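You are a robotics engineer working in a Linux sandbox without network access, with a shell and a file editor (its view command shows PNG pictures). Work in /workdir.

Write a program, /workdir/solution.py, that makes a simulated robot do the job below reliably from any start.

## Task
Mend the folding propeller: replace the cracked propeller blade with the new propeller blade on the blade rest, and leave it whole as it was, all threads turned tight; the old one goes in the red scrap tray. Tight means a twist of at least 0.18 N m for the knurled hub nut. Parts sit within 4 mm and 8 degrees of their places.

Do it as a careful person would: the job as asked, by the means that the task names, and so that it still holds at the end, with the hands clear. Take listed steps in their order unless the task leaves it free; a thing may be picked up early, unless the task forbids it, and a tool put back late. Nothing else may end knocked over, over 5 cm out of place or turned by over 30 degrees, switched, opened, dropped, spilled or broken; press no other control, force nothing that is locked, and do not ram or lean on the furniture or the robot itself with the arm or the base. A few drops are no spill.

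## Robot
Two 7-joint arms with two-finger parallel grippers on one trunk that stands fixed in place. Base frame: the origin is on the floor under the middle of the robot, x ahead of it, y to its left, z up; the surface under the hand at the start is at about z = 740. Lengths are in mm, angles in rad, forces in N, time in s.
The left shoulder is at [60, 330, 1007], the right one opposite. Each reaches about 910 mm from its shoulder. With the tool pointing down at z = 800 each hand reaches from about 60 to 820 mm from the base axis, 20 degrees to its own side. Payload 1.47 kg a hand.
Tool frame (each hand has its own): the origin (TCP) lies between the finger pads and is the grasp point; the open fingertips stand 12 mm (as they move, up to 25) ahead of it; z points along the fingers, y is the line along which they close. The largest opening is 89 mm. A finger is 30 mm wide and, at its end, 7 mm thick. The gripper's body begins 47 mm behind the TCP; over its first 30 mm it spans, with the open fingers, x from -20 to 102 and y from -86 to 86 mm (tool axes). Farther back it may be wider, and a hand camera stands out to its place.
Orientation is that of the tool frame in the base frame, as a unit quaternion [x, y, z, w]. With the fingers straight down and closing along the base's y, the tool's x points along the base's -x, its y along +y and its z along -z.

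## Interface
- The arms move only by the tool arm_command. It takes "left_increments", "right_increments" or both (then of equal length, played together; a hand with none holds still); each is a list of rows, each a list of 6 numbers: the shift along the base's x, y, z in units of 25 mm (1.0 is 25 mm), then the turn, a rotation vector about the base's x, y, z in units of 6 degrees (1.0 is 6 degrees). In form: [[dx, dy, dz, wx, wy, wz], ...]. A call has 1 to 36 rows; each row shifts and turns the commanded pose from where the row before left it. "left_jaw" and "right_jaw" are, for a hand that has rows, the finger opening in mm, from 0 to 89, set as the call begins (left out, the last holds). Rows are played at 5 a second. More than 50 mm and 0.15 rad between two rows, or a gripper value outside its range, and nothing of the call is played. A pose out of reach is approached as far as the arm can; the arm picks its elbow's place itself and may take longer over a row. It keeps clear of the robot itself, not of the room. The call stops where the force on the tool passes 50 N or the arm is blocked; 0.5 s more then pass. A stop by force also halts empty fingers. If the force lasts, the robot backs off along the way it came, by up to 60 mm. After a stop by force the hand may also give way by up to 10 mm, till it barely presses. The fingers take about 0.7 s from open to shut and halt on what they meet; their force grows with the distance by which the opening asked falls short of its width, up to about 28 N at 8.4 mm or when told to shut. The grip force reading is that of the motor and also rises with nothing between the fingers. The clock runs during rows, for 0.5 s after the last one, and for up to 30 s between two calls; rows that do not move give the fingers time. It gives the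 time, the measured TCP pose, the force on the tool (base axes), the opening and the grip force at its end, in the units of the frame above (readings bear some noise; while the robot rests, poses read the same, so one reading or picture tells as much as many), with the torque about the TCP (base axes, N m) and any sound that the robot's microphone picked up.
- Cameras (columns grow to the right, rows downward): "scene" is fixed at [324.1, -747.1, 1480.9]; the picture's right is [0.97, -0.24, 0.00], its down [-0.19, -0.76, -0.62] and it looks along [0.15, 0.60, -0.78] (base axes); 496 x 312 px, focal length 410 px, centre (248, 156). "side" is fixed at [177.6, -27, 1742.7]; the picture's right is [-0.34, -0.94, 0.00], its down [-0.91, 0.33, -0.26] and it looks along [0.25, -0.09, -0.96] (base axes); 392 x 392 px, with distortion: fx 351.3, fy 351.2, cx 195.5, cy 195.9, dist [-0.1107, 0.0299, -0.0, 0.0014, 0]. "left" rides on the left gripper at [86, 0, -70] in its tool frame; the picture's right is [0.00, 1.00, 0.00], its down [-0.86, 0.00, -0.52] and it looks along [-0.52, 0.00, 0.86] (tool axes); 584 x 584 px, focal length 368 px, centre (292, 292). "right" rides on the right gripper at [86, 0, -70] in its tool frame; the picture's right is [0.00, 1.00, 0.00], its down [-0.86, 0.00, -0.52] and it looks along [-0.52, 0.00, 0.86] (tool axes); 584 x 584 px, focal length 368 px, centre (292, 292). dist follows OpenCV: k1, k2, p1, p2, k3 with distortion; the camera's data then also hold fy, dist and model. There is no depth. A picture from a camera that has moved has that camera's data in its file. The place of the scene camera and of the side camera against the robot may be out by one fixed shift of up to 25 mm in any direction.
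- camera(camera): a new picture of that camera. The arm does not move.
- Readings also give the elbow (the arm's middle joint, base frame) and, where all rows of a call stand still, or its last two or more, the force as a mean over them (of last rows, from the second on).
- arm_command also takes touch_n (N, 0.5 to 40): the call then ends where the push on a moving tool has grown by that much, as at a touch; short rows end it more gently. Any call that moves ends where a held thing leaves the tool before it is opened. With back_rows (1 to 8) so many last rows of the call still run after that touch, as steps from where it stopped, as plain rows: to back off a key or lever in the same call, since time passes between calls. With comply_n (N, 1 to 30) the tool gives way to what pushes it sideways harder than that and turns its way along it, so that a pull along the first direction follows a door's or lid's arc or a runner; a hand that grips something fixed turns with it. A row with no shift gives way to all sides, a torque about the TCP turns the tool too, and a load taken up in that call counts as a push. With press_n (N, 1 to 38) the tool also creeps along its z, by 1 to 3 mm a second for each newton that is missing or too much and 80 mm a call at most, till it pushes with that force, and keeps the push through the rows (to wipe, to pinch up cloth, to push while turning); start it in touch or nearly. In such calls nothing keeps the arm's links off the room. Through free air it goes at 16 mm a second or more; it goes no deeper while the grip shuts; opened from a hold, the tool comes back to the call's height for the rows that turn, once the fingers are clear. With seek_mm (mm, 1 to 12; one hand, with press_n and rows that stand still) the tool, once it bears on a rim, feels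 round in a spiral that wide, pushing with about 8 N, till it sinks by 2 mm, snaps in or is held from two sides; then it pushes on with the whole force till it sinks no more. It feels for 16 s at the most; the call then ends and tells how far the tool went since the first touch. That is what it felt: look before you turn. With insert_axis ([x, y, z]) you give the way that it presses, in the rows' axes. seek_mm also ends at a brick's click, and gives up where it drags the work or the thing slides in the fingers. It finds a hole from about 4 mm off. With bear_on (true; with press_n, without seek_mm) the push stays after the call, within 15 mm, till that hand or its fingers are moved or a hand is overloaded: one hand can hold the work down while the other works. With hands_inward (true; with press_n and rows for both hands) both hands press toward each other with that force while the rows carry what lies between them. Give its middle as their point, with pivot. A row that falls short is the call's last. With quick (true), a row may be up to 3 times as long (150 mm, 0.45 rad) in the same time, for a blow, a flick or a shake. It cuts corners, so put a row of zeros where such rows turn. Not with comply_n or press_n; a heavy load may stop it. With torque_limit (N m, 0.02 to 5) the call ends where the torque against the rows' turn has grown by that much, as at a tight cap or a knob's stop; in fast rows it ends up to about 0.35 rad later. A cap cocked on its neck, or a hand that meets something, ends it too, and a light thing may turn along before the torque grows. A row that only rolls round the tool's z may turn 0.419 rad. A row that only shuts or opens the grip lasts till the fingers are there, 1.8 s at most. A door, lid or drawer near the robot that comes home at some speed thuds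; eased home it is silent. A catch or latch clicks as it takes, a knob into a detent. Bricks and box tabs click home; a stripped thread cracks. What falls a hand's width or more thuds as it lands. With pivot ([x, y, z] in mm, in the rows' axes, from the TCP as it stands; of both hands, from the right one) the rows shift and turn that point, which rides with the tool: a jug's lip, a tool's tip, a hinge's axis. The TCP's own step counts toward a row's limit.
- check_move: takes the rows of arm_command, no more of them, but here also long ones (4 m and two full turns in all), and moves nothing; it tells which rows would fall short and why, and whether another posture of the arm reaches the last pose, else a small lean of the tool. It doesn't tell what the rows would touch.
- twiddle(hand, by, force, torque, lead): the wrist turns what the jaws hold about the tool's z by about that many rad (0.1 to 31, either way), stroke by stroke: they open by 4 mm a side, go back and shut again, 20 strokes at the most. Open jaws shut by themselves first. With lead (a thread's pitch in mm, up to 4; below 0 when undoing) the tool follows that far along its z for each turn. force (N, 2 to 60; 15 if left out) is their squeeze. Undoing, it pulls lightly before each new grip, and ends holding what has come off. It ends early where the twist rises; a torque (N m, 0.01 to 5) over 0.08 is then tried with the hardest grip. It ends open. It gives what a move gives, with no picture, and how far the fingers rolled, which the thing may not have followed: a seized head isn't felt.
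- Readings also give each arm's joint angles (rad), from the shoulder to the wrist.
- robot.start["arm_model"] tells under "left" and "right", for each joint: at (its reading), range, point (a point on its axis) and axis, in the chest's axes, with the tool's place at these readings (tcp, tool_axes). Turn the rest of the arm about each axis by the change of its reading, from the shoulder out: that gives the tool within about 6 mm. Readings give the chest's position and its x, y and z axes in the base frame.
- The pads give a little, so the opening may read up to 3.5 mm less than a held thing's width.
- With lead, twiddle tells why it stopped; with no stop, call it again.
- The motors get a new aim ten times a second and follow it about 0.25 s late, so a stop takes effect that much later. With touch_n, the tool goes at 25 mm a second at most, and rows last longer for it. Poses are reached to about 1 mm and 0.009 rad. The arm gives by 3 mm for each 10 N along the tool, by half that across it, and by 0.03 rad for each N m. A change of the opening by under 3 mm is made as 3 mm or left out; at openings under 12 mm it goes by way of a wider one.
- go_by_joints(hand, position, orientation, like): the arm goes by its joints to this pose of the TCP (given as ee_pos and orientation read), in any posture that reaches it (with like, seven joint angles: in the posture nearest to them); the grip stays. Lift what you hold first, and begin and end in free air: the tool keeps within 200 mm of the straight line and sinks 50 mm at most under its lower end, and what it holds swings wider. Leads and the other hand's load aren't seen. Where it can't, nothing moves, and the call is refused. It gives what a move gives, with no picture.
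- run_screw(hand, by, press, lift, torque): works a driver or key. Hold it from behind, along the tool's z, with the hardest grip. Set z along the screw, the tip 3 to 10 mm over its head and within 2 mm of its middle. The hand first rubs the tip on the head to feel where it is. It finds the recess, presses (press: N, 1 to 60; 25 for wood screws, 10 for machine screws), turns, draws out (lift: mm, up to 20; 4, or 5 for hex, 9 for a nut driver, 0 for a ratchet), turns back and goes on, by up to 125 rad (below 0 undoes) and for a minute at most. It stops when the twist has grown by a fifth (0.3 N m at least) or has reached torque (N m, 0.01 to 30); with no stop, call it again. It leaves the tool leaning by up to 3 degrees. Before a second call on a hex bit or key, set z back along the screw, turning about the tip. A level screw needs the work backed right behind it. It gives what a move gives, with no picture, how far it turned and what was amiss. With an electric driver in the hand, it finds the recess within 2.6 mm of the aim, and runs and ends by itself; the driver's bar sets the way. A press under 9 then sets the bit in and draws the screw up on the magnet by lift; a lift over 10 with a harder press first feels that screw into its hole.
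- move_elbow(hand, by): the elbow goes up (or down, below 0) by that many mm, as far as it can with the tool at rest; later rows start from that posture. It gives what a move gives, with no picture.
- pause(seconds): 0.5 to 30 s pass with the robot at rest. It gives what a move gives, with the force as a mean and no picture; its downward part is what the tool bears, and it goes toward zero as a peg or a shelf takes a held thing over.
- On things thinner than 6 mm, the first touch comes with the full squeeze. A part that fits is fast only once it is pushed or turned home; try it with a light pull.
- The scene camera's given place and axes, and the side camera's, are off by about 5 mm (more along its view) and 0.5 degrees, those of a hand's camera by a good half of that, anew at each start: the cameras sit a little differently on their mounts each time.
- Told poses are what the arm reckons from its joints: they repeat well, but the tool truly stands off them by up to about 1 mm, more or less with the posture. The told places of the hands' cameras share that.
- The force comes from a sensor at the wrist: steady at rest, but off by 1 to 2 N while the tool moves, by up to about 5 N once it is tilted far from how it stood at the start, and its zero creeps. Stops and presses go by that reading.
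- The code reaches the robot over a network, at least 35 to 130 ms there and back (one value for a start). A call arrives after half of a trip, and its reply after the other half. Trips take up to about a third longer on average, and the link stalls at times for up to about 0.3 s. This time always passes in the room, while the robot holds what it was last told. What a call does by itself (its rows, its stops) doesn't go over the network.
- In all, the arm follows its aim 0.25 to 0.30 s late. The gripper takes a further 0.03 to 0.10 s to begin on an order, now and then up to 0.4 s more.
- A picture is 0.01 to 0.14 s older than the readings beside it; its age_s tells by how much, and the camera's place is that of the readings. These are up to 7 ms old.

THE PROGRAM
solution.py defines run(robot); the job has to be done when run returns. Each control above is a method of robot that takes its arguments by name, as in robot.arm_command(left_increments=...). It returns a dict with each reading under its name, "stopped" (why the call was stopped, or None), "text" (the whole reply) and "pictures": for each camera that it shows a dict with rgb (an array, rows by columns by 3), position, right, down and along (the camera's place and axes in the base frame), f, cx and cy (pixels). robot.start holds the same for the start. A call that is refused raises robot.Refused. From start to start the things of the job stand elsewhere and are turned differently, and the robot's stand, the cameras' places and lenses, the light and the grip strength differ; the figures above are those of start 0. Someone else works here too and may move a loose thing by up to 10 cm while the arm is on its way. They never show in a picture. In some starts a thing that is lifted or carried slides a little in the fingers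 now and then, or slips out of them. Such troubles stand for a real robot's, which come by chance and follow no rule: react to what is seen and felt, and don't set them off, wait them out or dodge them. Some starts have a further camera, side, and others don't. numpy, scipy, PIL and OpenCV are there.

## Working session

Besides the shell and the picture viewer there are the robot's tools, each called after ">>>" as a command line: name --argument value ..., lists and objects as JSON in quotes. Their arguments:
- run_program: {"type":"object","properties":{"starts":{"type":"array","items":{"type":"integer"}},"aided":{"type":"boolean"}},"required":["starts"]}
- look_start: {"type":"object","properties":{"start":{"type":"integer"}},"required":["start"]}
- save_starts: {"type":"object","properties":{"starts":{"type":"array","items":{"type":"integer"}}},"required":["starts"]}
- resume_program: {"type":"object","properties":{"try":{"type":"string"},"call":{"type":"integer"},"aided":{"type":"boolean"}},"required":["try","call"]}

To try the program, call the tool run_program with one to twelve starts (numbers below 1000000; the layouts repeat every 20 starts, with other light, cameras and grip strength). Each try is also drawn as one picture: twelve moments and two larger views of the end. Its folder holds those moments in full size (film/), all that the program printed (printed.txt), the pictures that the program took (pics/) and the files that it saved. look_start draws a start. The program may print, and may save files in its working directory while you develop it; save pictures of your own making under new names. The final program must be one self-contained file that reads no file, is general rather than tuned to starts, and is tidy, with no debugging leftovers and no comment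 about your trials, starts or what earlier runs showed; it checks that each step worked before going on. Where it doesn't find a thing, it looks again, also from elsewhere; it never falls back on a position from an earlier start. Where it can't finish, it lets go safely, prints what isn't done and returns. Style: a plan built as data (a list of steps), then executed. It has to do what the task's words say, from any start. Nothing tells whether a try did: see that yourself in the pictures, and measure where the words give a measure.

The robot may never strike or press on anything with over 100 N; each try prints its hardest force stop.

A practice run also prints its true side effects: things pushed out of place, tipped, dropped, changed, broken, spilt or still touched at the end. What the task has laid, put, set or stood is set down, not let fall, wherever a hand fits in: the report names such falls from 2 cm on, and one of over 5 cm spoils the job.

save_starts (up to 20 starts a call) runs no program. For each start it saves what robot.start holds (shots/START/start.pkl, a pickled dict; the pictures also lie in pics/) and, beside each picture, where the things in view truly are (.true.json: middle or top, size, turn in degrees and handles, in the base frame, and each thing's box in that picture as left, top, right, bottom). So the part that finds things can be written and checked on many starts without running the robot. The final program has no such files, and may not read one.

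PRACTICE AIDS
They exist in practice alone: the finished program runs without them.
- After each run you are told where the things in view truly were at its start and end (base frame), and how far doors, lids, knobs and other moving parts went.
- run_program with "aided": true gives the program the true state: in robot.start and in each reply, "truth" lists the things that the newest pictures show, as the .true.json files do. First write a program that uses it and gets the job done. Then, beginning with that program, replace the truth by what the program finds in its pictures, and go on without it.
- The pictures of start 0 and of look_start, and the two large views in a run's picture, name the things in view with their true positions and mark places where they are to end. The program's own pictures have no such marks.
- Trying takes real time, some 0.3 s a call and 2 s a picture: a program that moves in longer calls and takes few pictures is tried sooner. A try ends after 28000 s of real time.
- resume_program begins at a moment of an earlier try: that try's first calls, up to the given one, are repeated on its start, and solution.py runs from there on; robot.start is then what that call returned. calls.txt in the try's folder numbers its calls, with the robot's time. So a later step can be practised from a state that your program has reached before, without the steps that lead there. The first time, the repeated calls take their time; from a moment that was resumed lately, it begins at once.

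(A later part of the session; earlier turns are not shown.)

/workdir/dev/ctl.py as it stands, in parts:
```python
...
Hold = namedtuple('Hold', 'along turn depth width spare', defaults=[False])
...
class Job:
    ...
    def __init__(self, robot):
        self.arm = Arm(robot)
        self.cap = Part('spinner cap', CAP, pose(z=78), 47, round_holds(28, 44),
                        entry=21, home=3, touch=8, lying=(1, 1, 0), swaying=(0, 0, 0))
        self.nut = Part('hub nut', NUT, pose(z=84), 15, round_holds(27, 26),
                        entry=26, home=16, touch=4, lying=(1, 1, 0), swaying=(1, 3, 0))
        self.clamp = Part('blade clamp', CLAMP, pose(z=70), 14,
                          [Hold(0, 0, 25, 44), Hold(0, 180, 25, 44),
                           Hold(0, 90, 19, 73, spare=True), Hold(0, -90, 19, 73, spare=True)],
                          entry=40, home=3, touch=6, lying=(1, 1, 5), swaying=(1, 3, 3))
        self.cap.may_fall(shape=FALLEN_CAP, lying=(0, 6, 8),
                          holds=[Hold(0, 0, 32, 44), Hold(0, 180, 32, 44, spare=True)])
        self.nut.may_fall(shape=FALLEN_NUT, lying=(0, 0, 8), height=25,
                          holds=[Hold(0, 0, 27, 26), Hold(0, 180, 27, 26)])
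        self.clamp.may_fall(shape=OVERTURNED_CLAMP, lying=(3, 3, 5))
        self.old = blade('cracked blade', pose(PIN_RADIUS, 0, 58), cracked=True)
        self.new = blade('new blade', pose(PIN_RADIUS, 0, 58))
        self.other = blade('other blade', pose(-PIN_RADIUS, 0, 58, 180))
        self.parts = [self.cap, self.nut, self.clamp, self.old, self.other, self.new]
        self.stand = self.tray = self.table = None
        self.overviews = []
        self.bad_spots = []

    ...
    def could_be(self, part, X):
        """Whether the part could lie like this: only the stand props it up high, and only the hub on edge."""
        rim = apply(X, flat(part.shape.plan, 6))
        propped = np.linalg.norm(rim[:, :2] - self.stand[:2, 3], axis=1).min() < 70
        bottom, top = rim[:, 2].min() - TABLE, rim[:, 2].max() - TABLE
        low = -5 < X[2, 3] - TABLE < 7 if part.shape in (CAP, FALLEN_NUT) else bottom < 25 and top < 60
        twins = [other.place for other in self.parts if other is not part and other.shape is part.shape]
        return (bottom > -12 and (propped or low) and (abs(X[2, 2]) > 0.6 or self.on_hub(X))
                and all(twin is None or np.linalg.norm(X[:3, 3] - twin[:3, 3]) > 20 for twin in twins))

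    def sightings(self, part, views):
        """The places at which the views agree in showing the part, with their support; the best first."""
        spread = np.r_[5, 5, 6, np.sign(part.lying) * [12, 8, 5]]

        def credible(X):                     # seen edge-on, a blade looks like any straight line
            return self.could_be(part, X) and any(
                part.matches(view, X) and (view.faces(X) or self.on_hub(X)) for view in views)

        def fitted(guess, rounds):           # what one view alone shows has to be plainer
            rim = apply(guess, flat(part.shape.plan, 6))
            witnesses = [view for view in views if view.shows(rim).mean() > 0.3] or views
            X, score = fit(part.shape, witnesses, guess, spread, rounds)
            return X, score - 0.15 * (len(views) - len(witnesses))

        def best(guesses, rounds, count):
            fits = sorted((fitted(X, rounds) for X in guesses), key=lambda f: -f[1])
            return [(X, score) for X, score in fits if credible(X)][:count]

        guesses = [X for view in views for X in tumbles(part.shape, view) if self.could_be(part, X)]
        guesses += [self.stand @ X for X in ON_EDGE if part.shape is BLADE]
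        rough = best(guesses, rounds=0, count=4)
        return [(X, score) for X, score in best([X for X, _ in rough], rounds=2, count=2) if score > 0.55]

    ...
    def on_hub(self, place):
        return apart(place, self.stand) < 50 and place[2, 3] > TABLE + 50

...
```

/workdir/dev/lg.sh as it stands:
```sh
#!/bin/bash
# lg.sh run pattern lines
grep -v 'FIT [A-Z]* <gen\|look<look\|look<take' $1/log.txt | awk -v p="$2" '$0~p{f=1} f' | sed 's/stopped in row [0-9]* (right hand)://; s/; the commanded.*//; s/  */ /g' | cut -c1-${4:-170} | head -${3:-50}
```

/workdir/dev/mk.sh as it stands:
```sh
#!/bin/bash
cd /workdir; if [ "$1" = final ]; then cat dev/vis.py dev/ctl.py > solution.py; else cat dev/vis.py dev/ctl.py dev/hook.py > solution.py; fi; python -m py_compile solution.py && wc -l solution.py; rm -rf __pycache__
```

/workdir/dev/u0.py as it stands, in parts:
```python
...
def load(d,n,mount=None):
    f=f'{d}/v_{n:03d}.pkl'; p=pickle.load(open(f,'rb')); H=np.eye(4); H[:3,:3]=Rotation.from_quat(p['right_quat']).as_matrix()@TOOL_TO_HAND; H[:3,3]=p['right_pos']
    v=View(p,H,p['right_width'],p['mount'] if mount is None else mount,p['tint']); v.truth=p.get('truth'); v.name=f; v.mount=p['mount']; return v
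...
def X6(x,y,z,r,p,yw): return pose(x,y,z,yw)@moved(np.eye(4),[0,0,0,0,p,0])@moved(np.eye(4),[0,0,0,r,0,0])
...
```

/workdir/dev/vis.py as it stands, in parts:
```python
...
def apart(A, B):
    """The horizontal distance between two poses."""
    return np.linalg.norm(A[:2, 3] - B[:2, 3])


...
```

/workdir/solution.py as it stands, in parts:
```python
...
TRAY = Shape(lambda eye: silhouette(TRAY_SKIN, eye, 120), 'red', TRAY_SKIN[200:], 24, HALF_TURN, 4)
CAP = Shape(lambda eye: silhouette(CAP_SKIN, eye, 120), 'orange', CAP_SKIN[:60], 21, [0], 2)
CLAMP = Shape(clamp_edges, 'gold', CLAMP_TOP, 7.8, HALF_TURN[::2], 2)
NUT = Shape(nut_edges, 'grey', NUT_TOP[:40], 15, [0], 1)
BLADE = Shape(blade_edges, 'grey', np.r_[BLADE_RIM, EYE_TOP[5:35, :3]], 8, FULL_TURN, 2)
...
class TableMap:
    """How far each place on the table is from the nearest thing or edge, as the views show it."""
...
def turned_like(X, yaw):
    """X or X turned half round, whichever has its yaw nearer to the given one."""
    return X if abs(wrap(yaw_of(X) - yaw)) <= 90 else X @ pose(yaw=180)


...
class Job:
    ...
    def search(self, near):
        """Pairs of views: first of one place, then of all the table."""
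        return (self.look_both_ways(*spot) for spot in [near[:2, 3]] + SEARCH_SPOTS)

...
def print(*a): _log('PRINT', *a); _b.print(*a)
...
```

```bash
cd /workdir; cat > dev/mkresume.py <<'E'
# mkresume.py RUN CALL 'step words' [lost part]: append a hook to solution.py that takes the job up at that step
import sys,re,pickle,base64,zlib
exec(open('/workdir/dev/u0.py').read().split("if __name__")[0])
d,call,step=sys.argv[1:4]; lost=sys.argv[4:] 
L=[]
for l in open(d+'/log.txt'):
    m=re.match(r'\s*(\d+) \w',l)
    if m and int(m[1])>int(call): break
    L.append(l)
txt=''.join(L); six=lambda s:X6(*map(float,s.split()))
S=six(re.search(r'== done.*stand \[(.*?)\]',txt)[1])
tr=max(re.findall(r'FIT TRAY spot pic(\d+) s=(\S+) col=\S+ X=\[(.*?)\]',txt),key=lambda t:(int(t[0]),float(t[1])))
places={}; cur=None
for l in L:
    if l.startswith('== ') and not l.startswith('== done'): cur=l
    m=re.match(r'\s+FIT (CAP|NUT|CLAMP|BLADE) look_closely pic\d+ s=(\S+) col=\S+ X=\[(.*?)\]',l)
    if m and float(m[2])>0.6: places[{'BLADE':'old' if 'cracked' in cur else 'other' if 'other' in cur or 'room' in cur else 'new'}.get(m[1],m[1].lower())]=six(m[3]).tolist()
v=load(d,15); over=[load(d,n,v.mount) for n in (1,2,3)]
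room=base64.b64encode(zlib.compress(pickle.dumps(TableMap(over).room))).decode()
open('solution.py','a').write(f'''
import base64 as _b64, zlib as _z
_mp = make_plan
def make_plan(job):
    job.stand, job.tray = np.array({S.tolist()}), turned_like(np.array({six(tr[2]).tolist()}), -90)
    job.arm.mount, job.arm.tint = np.array({v.mount.tolist()}), np.array({v.tint.tolist()})
    job.table = TableMap([]); job.table.room = _pk.loads(_z.decompress(_b64.b64decode("{room}")))
    for p in job.parts: p.place = job.stand @ p.seat
    for k, X in {places}.items(): getattr(job, k).place = np.array(X)
    for k in {lost}: getattr(job, k).place = None
    plan = _mp(job); k = [n for n, s in enumerate(plan) if "{step}" in s.words][0]
    return plan[k:k + 1] + plan[-1:]
''')
E
dev/mk.sh && python dev/mkresume.py runs/039_start63 127 'put the cracked' old && sed -n 125,130p runs/039_start63/calls.txt | cut -c1-100
```

```text
1451 solution.py
125 446.8 s arm_command
126 448.2 s arm_command
127 449.8 s arm_command
128 452.4 s arm_command
129 453.9 s arm_command
130 453.9 s camera
```

>>> resume_program --try "runs/039_start63" --call 127 --aided true

```text
start 63: the program ran to its end; ended at 676 s after 85 calls; force stops 0; side effects: none; picture: runs/040_start63/film.png
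truly, at the start (base frame, mm): motor stand middle [414.0, -231.0, 795.0], turned -87.0 degrees; propeller blade middle [406.0, -477.0, 753.0], turned -116.0 degrees; propeller blade middle [409.0, -124.0, 804.0], turned 93.0 degrees; blade clamp middle [414.0, -231.0, 817.0], turned -87.0 degrees; spinner cap middle [414.0, -231.0, 842.0], turned -87.0 degrees; cracked propeller blade middle [419.0, -337.0, 804.0], turned -87.0 degrees; red scrap tray top [362.0, 43.0, 744.0], turned -87.0 degrees; red scrap tray middle [362.0, 43.0, 755.0], turned -87.0 degrees; blade rest middle [403.0, -482.0, 751.0], turned -116.0 degrees
truly, at the end (base frame, mm): motor stand middle [414.0, -231.0, 795.0], turned -87.0 degrees; propeller blade middle [406.0, -477.0, 753.0], turned -116.0 degrees; propeller blade middle [409.0, -125.0, 800.0], turned 93.0 degrees; blade clamp middle [521.0, 13.0, 747.0], turned -28.0 degrees; knurled hub nut middle [659.0, -162.0, 747.0], turned 4.0 degrees; spinner cap middle [593.0, -204.0, 763.0], turned -87.0 degrees; cracked propeller blade middle [363.0, 31.0, 748.0], turned -88.0 degrees; red scrap tray top [362.0, 43.0, 744.0], turned -88.0 degrees; red scrap tray middle [362.0, 43.0, 755.0], turned -88.0 degrees
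The propeller is mended, and the cracked blade is in the scrap tray.
```

```bash
cd /workdir; dev/lg.sh runs/040_start63 '==' 900 150 | grep -E 'look_closely pic|PRINT|GRIP|set_opening|changed' | head -24; dev/mk.sh && python dev/mkresume.py runs/039_start216 104 'put the cracked' old
```

```text
 FIT BLADE look_closely pic3 s=0.68 col=0.85 X=[ 436.2 -267.6 814.1 79.1 34.2 -101.8] d=[ 3.4 -1.4 -0.5 -7.1 -1.4 -4.9]
 FIT BLADE look_closely pic4 s=0.64 col=0.89 X=[ 435.5 -266.4 807.5 80. 30.7 -100.7] d=[ 5.7 -6.3 -0.1 -6.3 -0.9 -1.6]
 FIT BLADE look_closely pic7 s=0.63 col=0.86 X=[ 436.4 -257.8 807.7 80.4 22.3 -100.1] d=[-4.8 -6.3 -0. -3. -0.4 3.5]
 FIT BLADE look_closely pic8 s=0.68 col=0.84 X=[ 437.2 -256.7 807. 81.4 21.2 -100.2] d=[-6.9 -2.5 -0.7 0.4 -0.4 1.9]
 FIT BLADE look_closely pic15 s=0.51 col=0.83 X=[ 434.4 -260.4 810.2 75.7 14.4 -99.7] d=[ 3.9 6. 0. -2.1 0.6 -9.4]
 FIT BLADE look_closely pic18 s=0.67 col=0.70 X=[ 434.2 -259.9 809.4 72.8 22.8 -100.2] d=[ 0.5 4. -0.5 1.3 -1.2 -4. ]
 49 set_opening<take<bring t=590 [ 411.5 -354.8 779.8 0.2 0. -100.3] F=[0.5, 0.2, 0.5] w=2.3 j3=0.0 j7=-84 
 54 feel<lay<set_aside<bring t=606 [ 532.2 -563.9 779.5 -0.2 -0.1 -117.5] F=[0.6, -0.2, 0.9] w=2.3 j3=-0.2 j7=-93 the force on the tool changed by as 
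 55 set_opening<let_go<lay<set_aside t=607 [ 532.1 -563.8 779.4 -0.2 -0.1 -117.5] F=[0.6, -0.2, 0.5] w=46.5 j3=-0.2 j7=-93 
1451 solution.py
```

>>> resume_program --try "runs/039_start216" --call 104 --aided true

```text
start 216: the program ran to its end; ended at 609 s after 85 calls; force stops 0; side effects: none; picture: runs/041_start216/film.png
truly, at the start (base frame, mm): motor stand middle [301.0, -32.0, 795.0], turned -86.0 degrees; propeller blade middle [306.0, -333.0, 753.0], turned -55.0 degrees; propeller blade middle [293.0, 74.0, 804.0], turned 94.0 degrees; blade clamp middle [301.0, -32.0, 817.0], turned -86.0 degrees; spinner cap middle [301.0, -32.0, 842.0], turned -86.0 degrees; cracked propeller blade middle [309.0, -138.0, 804.0], turned -86.0 degrees; red scrap tray top [272.0, 200.0, 744.0], turned -87.0 degrees; leaflet middle [691.0, -152.0, 873.0], turned -95.0 degrees; blade rest middle [308.0, -338.0, 751.0], turned -56.0 degrees; red scrap tray middle [272.0, 200.0, 755.0], turned -87.0 degrees
truly, at the end (base frame, mm): motor stand middle [301.0, -32.0, 795.0], turned -86.0 degrees; propeller blade middle [306.0, -333.0, 753.0], turned -55.0 degrees; propeller blade middle [293.0, 74.0, 800.0], turned 94.0 degrees; blade clamp middle [459.0, 95.0, 747.0], turned -86.0 degrees; knurled hub nut middle [506.0, -95.0, 747.0], turned 4.0 degrees; spinner cap middle [472.0, 11.0, 763.0], turned -86.0 degrees; cracked propeller blade middle [261.0, 208.0, 748.0], turned -95.0 degrees; red scrap tray top [272.0, 200.0, 744.0], turned -87.0 degrees; red scrap tray middle [272.0, 200.0, 755.0], turned -87.0 degrees
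The propeller is mended, and the cracked blade is in the scrap tray.
```

```bash
cd /workdir; dev/lg.sh runs/039_start213 'DROP hub' 900 150 | grep -E 'look_closely pic|PRINT|GRIP|set_opening|changed' | head -14; echo;  dev/lg.sh runs/039_start214 'DROP hub' 1900 150 | grep -E 'look_closely pic|PRINT|GRIP|set_opening|changed|heard' | head -70
```

```text
 73 set_opening<call<move<travel t=316 [ 468.2 -108.6 914.2 0.1 0.1 -4. ] F=[0.0, -0.4, -0.1] w=41.6 j3=1.9 j7=-153 
PRINT While trying to undo the hub nut: the hub nut slipped out of the fingers.
 FIT NUT look_closely pic20 s=0.44 col=1.00 X=[ 293.8 -271.8 741.2 9.8 8.5 -179.3] d=[-0.8 1.6 2.3 0.1 -1.1 0. ]
 FIT NUT look_closely pic21 s=0.44 col=1.00 X=[ 292.4 -272. 739.5 10.4 8. -179.4] d=[ 0.9 1.5 0.9 0.6 -1.5 -0. ]
 FIT NUT look_closely pic24 s=0.43 col=0.99 X=[ 294.7 -270.6 742.3 4. 11.7 -178.9] d=[-0.5 0.4 2.3 -1.8 -1.4 -0. ]
 FIT NUT look_closely pic25 s=0.40 col=0.96 X=[ 295.5 -272.1 743.3 6.3 12. -179.2] d=[-2.1 2.3 3.7 -0.5 -1. 0. ]
 FIT FALLEN_NUT look_closely pic28 s=0.66 col=0.64 X=[ 467.5 -48.4 756.7 0. 0. -109.5] d=[-1.5 2. -8.3 0. 0. 0.3]
106 feel<close_in<reach_for<take t=394 [ 468.8 -48.1 840.5 -0.5 -0.1 -109.6] F=[-0.1, -1.0, 1.1] w=42.4 j3=0.3 j7=-32 the force on the tool changed by
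PRINT While trying to undo the hub nut: the fingers met something over the hub nut.
 FIT FALLEN_NUT look_closely pic29 s=0.70 col=0.65 X=[ 467.7 -48.6 756.8 0. 0. -108.4] d=[0.1 0.2 0.1 0. 0. 1. ]
111 feel<close_in<reach_for<take t=399 [ 468.5 -48. 840.6 -0.2 -0.3 -108.6] F=[-0.1, -0.2, 1.6] w=42.4 j3=0.3 j7=-32 the force on the tool changed by 
PRINT While trying to undo the hub nut: the fingers met something over the hub nut.
 FIT FALLEN_NUT look_closely pic30 s=0.78 col=0.38 X=[ 466.6 -50.3 754.3 0. 0. -109. ] d=[ 1.9 -0.5 -2.5 0. 0. -0.6]
118 feel<close_in<reach_for<take t=413 [468.2 -50. 840.2 0.2 -0.1 71.3] F=[0.7, -0.9, 3.0] w=42.4 j3=0.1 j7=144 the force on the tool changed by as mu

 73 move<travel<lay<set_aside t=327 [591.5 -71.4 914.6 0. 0. -11.5] F=[0.1, -0.1, 0.0] w=32.8 j3=0.9 j7=-123 heard: thud
 75 set_opening<call<move<travel t=331 [591.6 -71.5 914.5 0. -0.1 -11.6] F=[0.0, -0.1, 0.0] w=41.6 j3=0.9 j7=-123 
PRINT While trying to undo the hub nut: the hub nut slipped out of the fingers.
 FIT FALLEN_NUT look_closely pic20 s=0.57 col=0.91 X=[ 429.3 -255.4 738.5 0. 0. -91.4] d=[ 5.7 -2. -8.3 0. 0. 6.8]
 FIT FALLEN_NUT look_closely pic21 s=0.55 col=0.95 X=[ 429.3 -250.2 735.2 0. 0. -92.5] d=[ 0.5 -2.8 -11.6 0. 0. 5.3]
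 FIT NUT look_closely pic22 s=0.41 col=0.78 X=[ 431.2 -239. 754.7 -24.4 0.8 -177.5] d=[-1.7 -1.3 1.6 0.6 -1.1 0. ]
 FIT NUT look_closely pic23 s=0.44 col=1.00 X=[ 427. -249. 740.2 7.3 14.6 -178.7] d=[5.2 1.6 1.3 0.2 0.3 0. ]
 FIT FALLEN_NUT look_closely pic26 s=0.60 col=0.95 X=[ 429.7 -251.6 734.1 0. 0. -105.7] d=[ 2.3 -2.1 -12.2 0. 0. -8.7]
 FIT FALLEN_NUT look_closely pic27 s=0.55 col=0.95 X=[ 429.7 -251.8 733.9 0. 0. -106. ] d=[ 2.5 -2.1 -12.4 0. 0. -9.1]
 FIT NUT look_closely pic28 s=0.50 col=1.00 X=[ 417.3 -248.7 726.9 8.2 16.3 -178.2] d=[20.1 0.2 -8.2 0.1 -1.3 -0. ]
 FIT NUT look_closely pic29 s=0.46 col=1.00 X=[ 419.5 -249.4 730.5 9.6 14. -178.5] d=[15.3 1.1 -4.8 0.5 -0.6 0. ]
PRINT While trying to undo the hub nut: the hand fell short.
 FIT NUT look_closely pic40 s=0.46 col=1.00 X=[ 426.9 -249.4 740.3 7.6 13.9 -179. ] d=[6. 2.6 0.7 0.2 0.2 0. ]
 FIT NUT look_closely pic41 s=0.55 col=1.00 X=[ 416.8 -248.2 726.8 7.6 12.5 -179.2] d=[ 18.7 -0.1 -10. 0.2 -0.4 0. ]
 FIT FALLEN_NUT look_closely pic42 s=0.57 col=0.94 X=[ 430.3 -250.3 736.1 0. 0. -105.9] d=[ 0.8 -1.6 -10.7 0. 0. -8.5]
 FIT FALLEN_NUT look_closely pic43 s=0.55 col=0.95 X=[ 429.4 -252.6 732.5 0. 0. -103.7] d=[ 3.2 -2.1 -14.2 0. 0. -6.2]
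 FIT NUT look_closely pic46 s=0.48 col=1.00 X=[ 419.1 -249.1 730. 9.9 14.4 -178.4] d=[16. -0.2 -6.9 -0.1 -0.5 -0. ]
 FIT NUT look_closely pic47 s=0.49 col=1.00 X=[ 419. -249.1 729.9 10.1 14.3 -178.5] d=[16.1 -0.2 -7. 0.1 -0.6 -0. ]
 FIT FALLEN_NUT look_closely pic48 s=0.53 col=0.89 X=[ 430.5 -252.8 743. 0. 0. -95.2] d=[ 3.4 -1.1 -3.4 0. 0. 4.2]
 FIT FALLEN_NUT look_closely pic49 s=0.51 col=0.89 X=[ 430.6 -252.5 743.5 0. 0. -96.4] d=[ 2.9 -1.1 -2.6 0. 0. 3.1]
 FIT FALLEN_NUT look_closely pic52 s=0.60 col=0.89 X=[ 430.5 -249.2 737. 0. 0. -95.2] d=[-3.4 -1.3 -9. 0. 0. -5.2]
 FIT FALLEN_NUT look_closely pic53 s=0.59 col=0.96 X=[ 427. -251.7 732.5 0. 0. -93.6] d=[ 2.8 -3.3 -4.5 0. 0. 1.5]
PRINT While trying to undo the hub nut: the hand fell short.
 FIT FALLEN_NUT look_closely pic60 s=0.60 col=0.94 X=[ 431. -233.8 723.2 0. 0. -90.7] d=[-15.4 -0.9 -13.8 0. 0. 4.4]
 FIT FALLEN_NUT look_closely pic63 s=0.47 col=0.91 X=[ 431.9 -242.2 733.3 0. 0. -99. ] d=[ -5.2 -1.1 -13.6 0. 0. 1.4]
 FIT NUT look_closely pic64 s=0.53 col=1.00 X=[ 428.3 -243.3 742.6 -13.3 5.4 177.5] d=[ 4.8 1. -3.4 0.7 0.2 0. ]
 FIT NUT look_closely pic65 s=0.46 col=1.00 X=[ 427.2 -250.9 741.7 20.3 8. -177.7] d=[ 6.1 -0.8 -1.6 -0.2 0.2 0. ]
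```

```bash
cd /workdir; for r in 015 016 020 026 028; do grep -H 'slipped out' runs/${r}_*/printed.txt | sed 's/runs.//; s/.printed.txt:While trying to//' | cut -c1-130; done
```

```text
015_start45 put the blade clamp back: the blade clamp slipped out of the fingers.
015_start48 put the cracked blade in the scrap tray: the cracked blade slipped out of the fingers.
015_start51 put the blade clamp back: the blade clamp slipped out of the fingers.
015_start51 put the blade clamp back: the blade clamp slipped out of the fingers.
016_start63 undo the hub nut: the hub nut slipped out of the fingers.
016_start63 put the hub nut back and tighten it: the hub nut slipped out of the fingers.
016_start63 snap the spinner cap back on: the spinner cap slipped out of the fingers.
020_start69 put the new blade on its pin: the new blade slipped out of the fingers.
020_start71 put the blade clamp back: the blade clamp slipped out of the fingers.
020_start73 put the new blade on its pin: the new blade slipped out of the fingers.
020_start75 put the hub nut back and tighten it: the hub nut slipped out of the fingers.
026_start79 put the new blade on its pin: the new blade slipped out of the fingers.
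026_start79 put the new blade on its pin: the new blade slipped out of the fingers.
028_start121 put the hub nut back and tighten it: the hub nut slipped out of the fingers.
028_start90 pull off the spinner cap: the spinner cap slipped out of the fingers.
028_start90 put the cracked blade in the scrap tray: the cracked blade slipped out of the fingers.
028_start92 undo the hub nut: the hub nut slipped out of the fingers.
028_start94 lift off the blade clamp: the blade clamp slipped out of the fingers.
028_start94 lift off the blade clamp: the blade clamp slipped out of the fingers.
028_start96 snap the spinner cap back on: the spinner cap slipped out of the fingers.
```

```bash
cd /workdir; python - <<'E'
p='dev/ctl.py'; s=open(p).read()
old=s[s.index("        twins = [other.place for other"):s.index("    def sightings(self, part, views):")]
new='''        taken = [other.place for other in self.parts if other.name != part.name and other.place is not None
                 and (other.shape is part.shape or not self.on_hub(other.place))]
        return (bottom > -12 and (propped or low) and (abs(X[2, 2]) > 0.6 or self.on_hub(X))
                and all(apart(X, place) > 16 for place in taken))

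'''
s=s.replace(old,new)
s=s.replace("""                          holds=[Hold(0, 0, 27, 26), Hold(0, 180, 27, 26)])
""","""                          holds=[Hold(0, 0, 27, 26), Hold(0, 180, 27, 26),
                                 Hold(0, 90, 27, 15, spare=True), Hold(0, -90, 27, 15, spare=True)])
""")
open(p,'w').write(s)
E
dev/mk.sh && python dev/mkresume.py runs/039_start213 73 'undo the hub' nut; grep -c . runs/039_start213/calls.txt
```

```text
1453 solution.py
144
```

>>> resume_program --try "runs/039_start213" --call 73 --aided true

```text
start 213: the program ran to its end; ended at 498 s after 78 calls; force stops 0; side effects: none; picture: runs/042_start213/film.png
truly, at the start (base frame, mm): motor stand middle [425.0, -21.0, 795.0], turned -92.0 degrees; propeller blade middle [244.0, -334.0, 750.0], turned -121.0 degrees; propeller blade middle [428.0, 86.0, 804.0], turned 88.0 degrees; blade clamp middle [425.0, -21.0, 817.0], turned -92.0 degrees; spinner cap middle [425.0, -21.0, 842.0], turned -92.0 degrees; cracked propeller blade middle [422.0, -127.0, 804.0], turned -92.0 degrees; red scrap tray top [284.0, 134.0, 744.0], turned -87.0 degrees; red scrap tray middle [284.0, 134.0, 755.0], turned -87.0 degrees; leaflet middle [739.0, -193.0, 873.0], turned -85.0 degrees; chequered cloth middle [738.0, 169.0, 768.0], its own corners [[625.0, 227.0, 747.0], [640.0, 149.0, 743.0], [801.0, 46.0, 749.0], [891.0, 163.0, 756.0]], 20% lying open; top plate middle [532.0, 495.0, 764.0], turned -90.0 degrees; blade rest middle [268.0, -425.0, 751.0], turned -95.0 degrees
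truly, at the end (base frame, mm): motor stand middle [425.0, -21.0, 795.0], turned -92.0 degrees; propeller blade middle [244.0, -333.0, 750.0], turned -125.0 degrees; propeller blade middle [428.0, 86.0, 804.0], turned 89.0 degrees; blade clamp middle [425.0, -21.0, 817.0], turned -92.0 degrees; knurled hub nut middle [466.0, -50.0, 766.0], turned 162.0 degrees; spinner cap middle [306.0, -143.0, 763.0], turned -2.0 degrees; cracked propeller blade middle [423.0, -127.0, 804.0], turned -91.0 degrees; red scrap tray top [284.0, 134.0, 744.0], turned -87.0 degrees; leaflet middle [739.0, -193.0, 873.0], turned -85.0 degrees; red scrap tray middle [284.0, 134.0, 755.0], turned -87.0 degrees; chequered cloth middle [738.0, 169.0, 768.0], its own corners [[625.0, 227.0, 747.0], [640.0, 149.0, 743.0], [801.0, 46.0, 749.0], [891.0, 163.0, 756.0]], 20% lying open
While trying to undo the hub nut: something is in the way of the hand.
While trying to undo the hub nut: the fingers met something over the hub nut.
While trying to undo the hub nut: the fingers met something over the hub nut.
While trying to undo the hub nut: the fingers met something over the hub nut.
While trying to undo the hub nut: the fingers met something over the hub nut.
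While trying to undo the hub nut: the fingers met something over the hub nut.
While trying to undo the hub nut: the fingers met something over the hub nut.
While trying to undo the hub nut: the fingers met something over the hub nut.
Not done: undo the hub nut.
```

```bash
cd /workdir; dev/lg.sh runs/042_start213 '==' 900 130 | grep -E 'look_closely pic|GRIP|set_opening|changed' | head -24; python dev/u0.py runs/042_start213 4 5 8
```

```text
 FIT FALLEN_NUT look_closely pic9 s=0.66 col=0.64 X=[ 467.6 -48.3 756.6 0. 0. -109. ] d=[-1.5 2.3 -8. 0. 0. 1.7]
 FIT FALLEN_NUT look_closely pic10 s=0.66 col=0.66 X=[ 467.5 -48.5 756.5 0. 0. -108.5] d=[ 0.2 -0. -0.1 0. 0. 0.5]
 FIT FALLEN_NUT look_closely pic11 s=0.77 col=0.33 X=[ 466.6 -50.1 754. 0. 0. -108.8] d=[ 1.8 -0.3 -2.5 0. 0. -0.3]
 FIT FALLEN_NUT look_closely pic12 s=0.91 col=0.96 X=[ 469.9 -51.3 758.8 0. 0. -108.5] d=[0. 3.5 4.9 0. 0. 0.3]
 FIT FALLEN_NUT look_closely pic13 s=0.75 col=0.36 X=[ 466.4 -50.7 754.9 0. 0. -109.1] d=[ 0.5 -3.5 -4. 0. 0. -0.6]
 FIT FALLEN_NUT look_closely pic14 s=0.94 col=0.95 X=[ 469.9 -51.4 758.9 0. 0. -108.4] d=[-0.4 3.5 4. 0. 0. 0.7]
 FIT FALLEN_NUT look_closely pic15 s=0.68 col=0.62 X=[ 467.6 -48.6 756.4 0. 0. -108.3] d=[-2. -3.1 -2.4 0. 0. 0.1]
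 FIT FALLEN_NUT look_closely pic16 s=0.72 col=0.31 X=[ 466.6 -50.2 754.1 0. 0. -109.1] d=[ 1.9 -0.4 -2.3 0. 0. -0.8]
 FIT FALLEN_NUT look_closely pic17 s=0.88 col=0.95 X=[ 469.9 -51.3 758.8 0. 0. -108.4] d=[-0.1 3.4 4.6 0. 0. 0.7]
```

View /tmp/m.png

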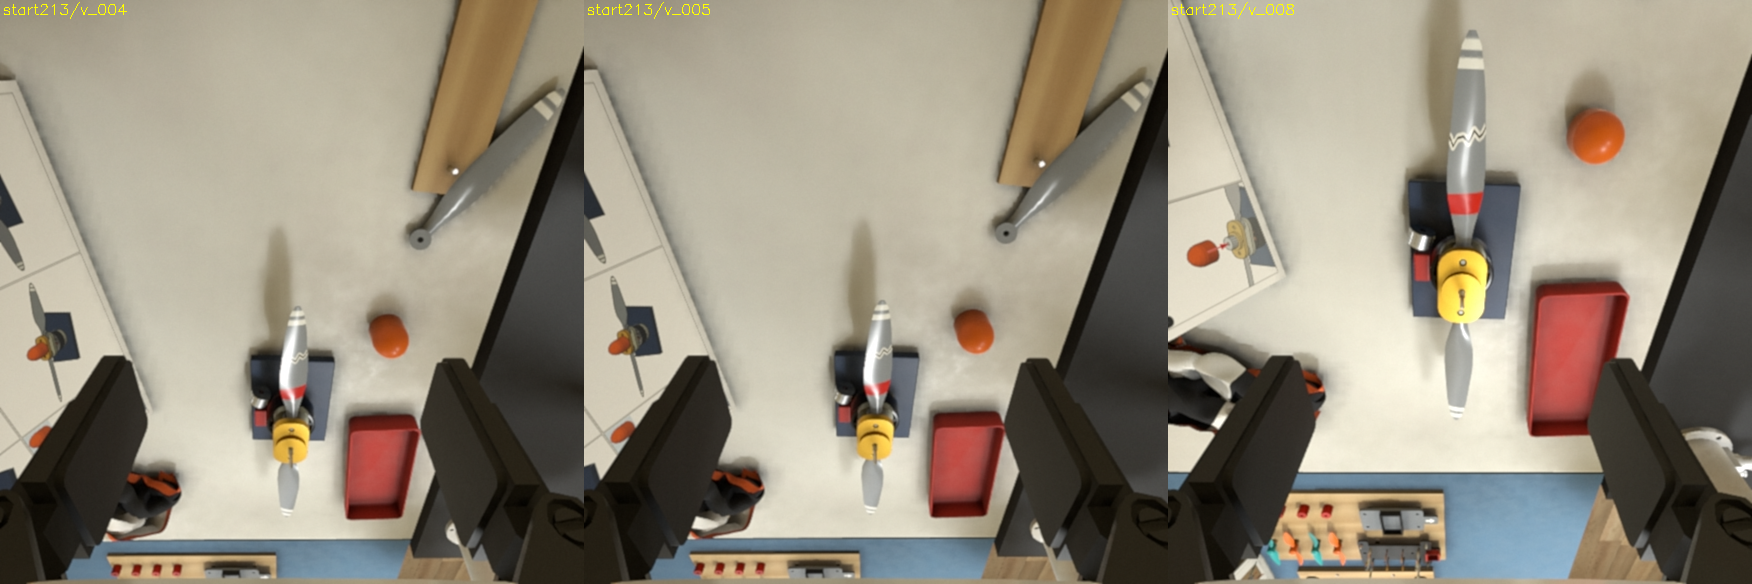

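```bash
cd /workdir; python - <<'E'
p='dev/ctl.py'; s=open(p).read()
s=s.replace("""                          holds=[Hold(0, 0, 27, 26), Hold(0, 180, 27, 26),
                                 Hold(0, 90, 27, 15, spare=True), Hold(0, -90, 27, 15, spare=True)])
""","""                          holds=[Hold(0, 0, 27, 26), Hold(0, 180, 27, 26)])
""")
open(p,'w').write(s)
E
dev/mk.sh final; awk 'length>120{print FILENAME": "FNR": "length}' solution.py; python -m pyflakes solution.py 2>&1 | head; python - <<'E'
import ast,re,collections
s=open('/workdir/solution.py').read(); t=ast.parse(s)
names=set()
for n in ast.walk(t):
    if isinstance(n,(ast.FunctionDef,ast.ClassDef)): names.add(n.name)
    if isinstance(n,ast.Assign):
        for x in n.targets:
            for y in ast.walk(x):
                if isinstance(y,ast.Name): names.add(y.id)
                if isinstance(y,ast.Attribute): names.add(y.attr)
    if isinstance(n,(ast.Import,ast.ImportFrom)):
        for a in n.names: names.add(a.asname or a.name)
print([n for n in names if len(re.findall(r'\b'+n+r'\b',s))<2])
E
grep -n "open(\|pickle\|print(" solution.py
```

```text
1407 solution.py
python3.13: No module named pyflakes
['__post_init__', 'run']
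1395:            print(f'While trying to {step.words}: {trouble}.')
1405:            print('Not done: ' + '; '.join(left.words for left in plan[number:-1] or [step]) + '.')
1407:    print('The propeller is mended, and the cracked blade is in the scrap tray.')
```

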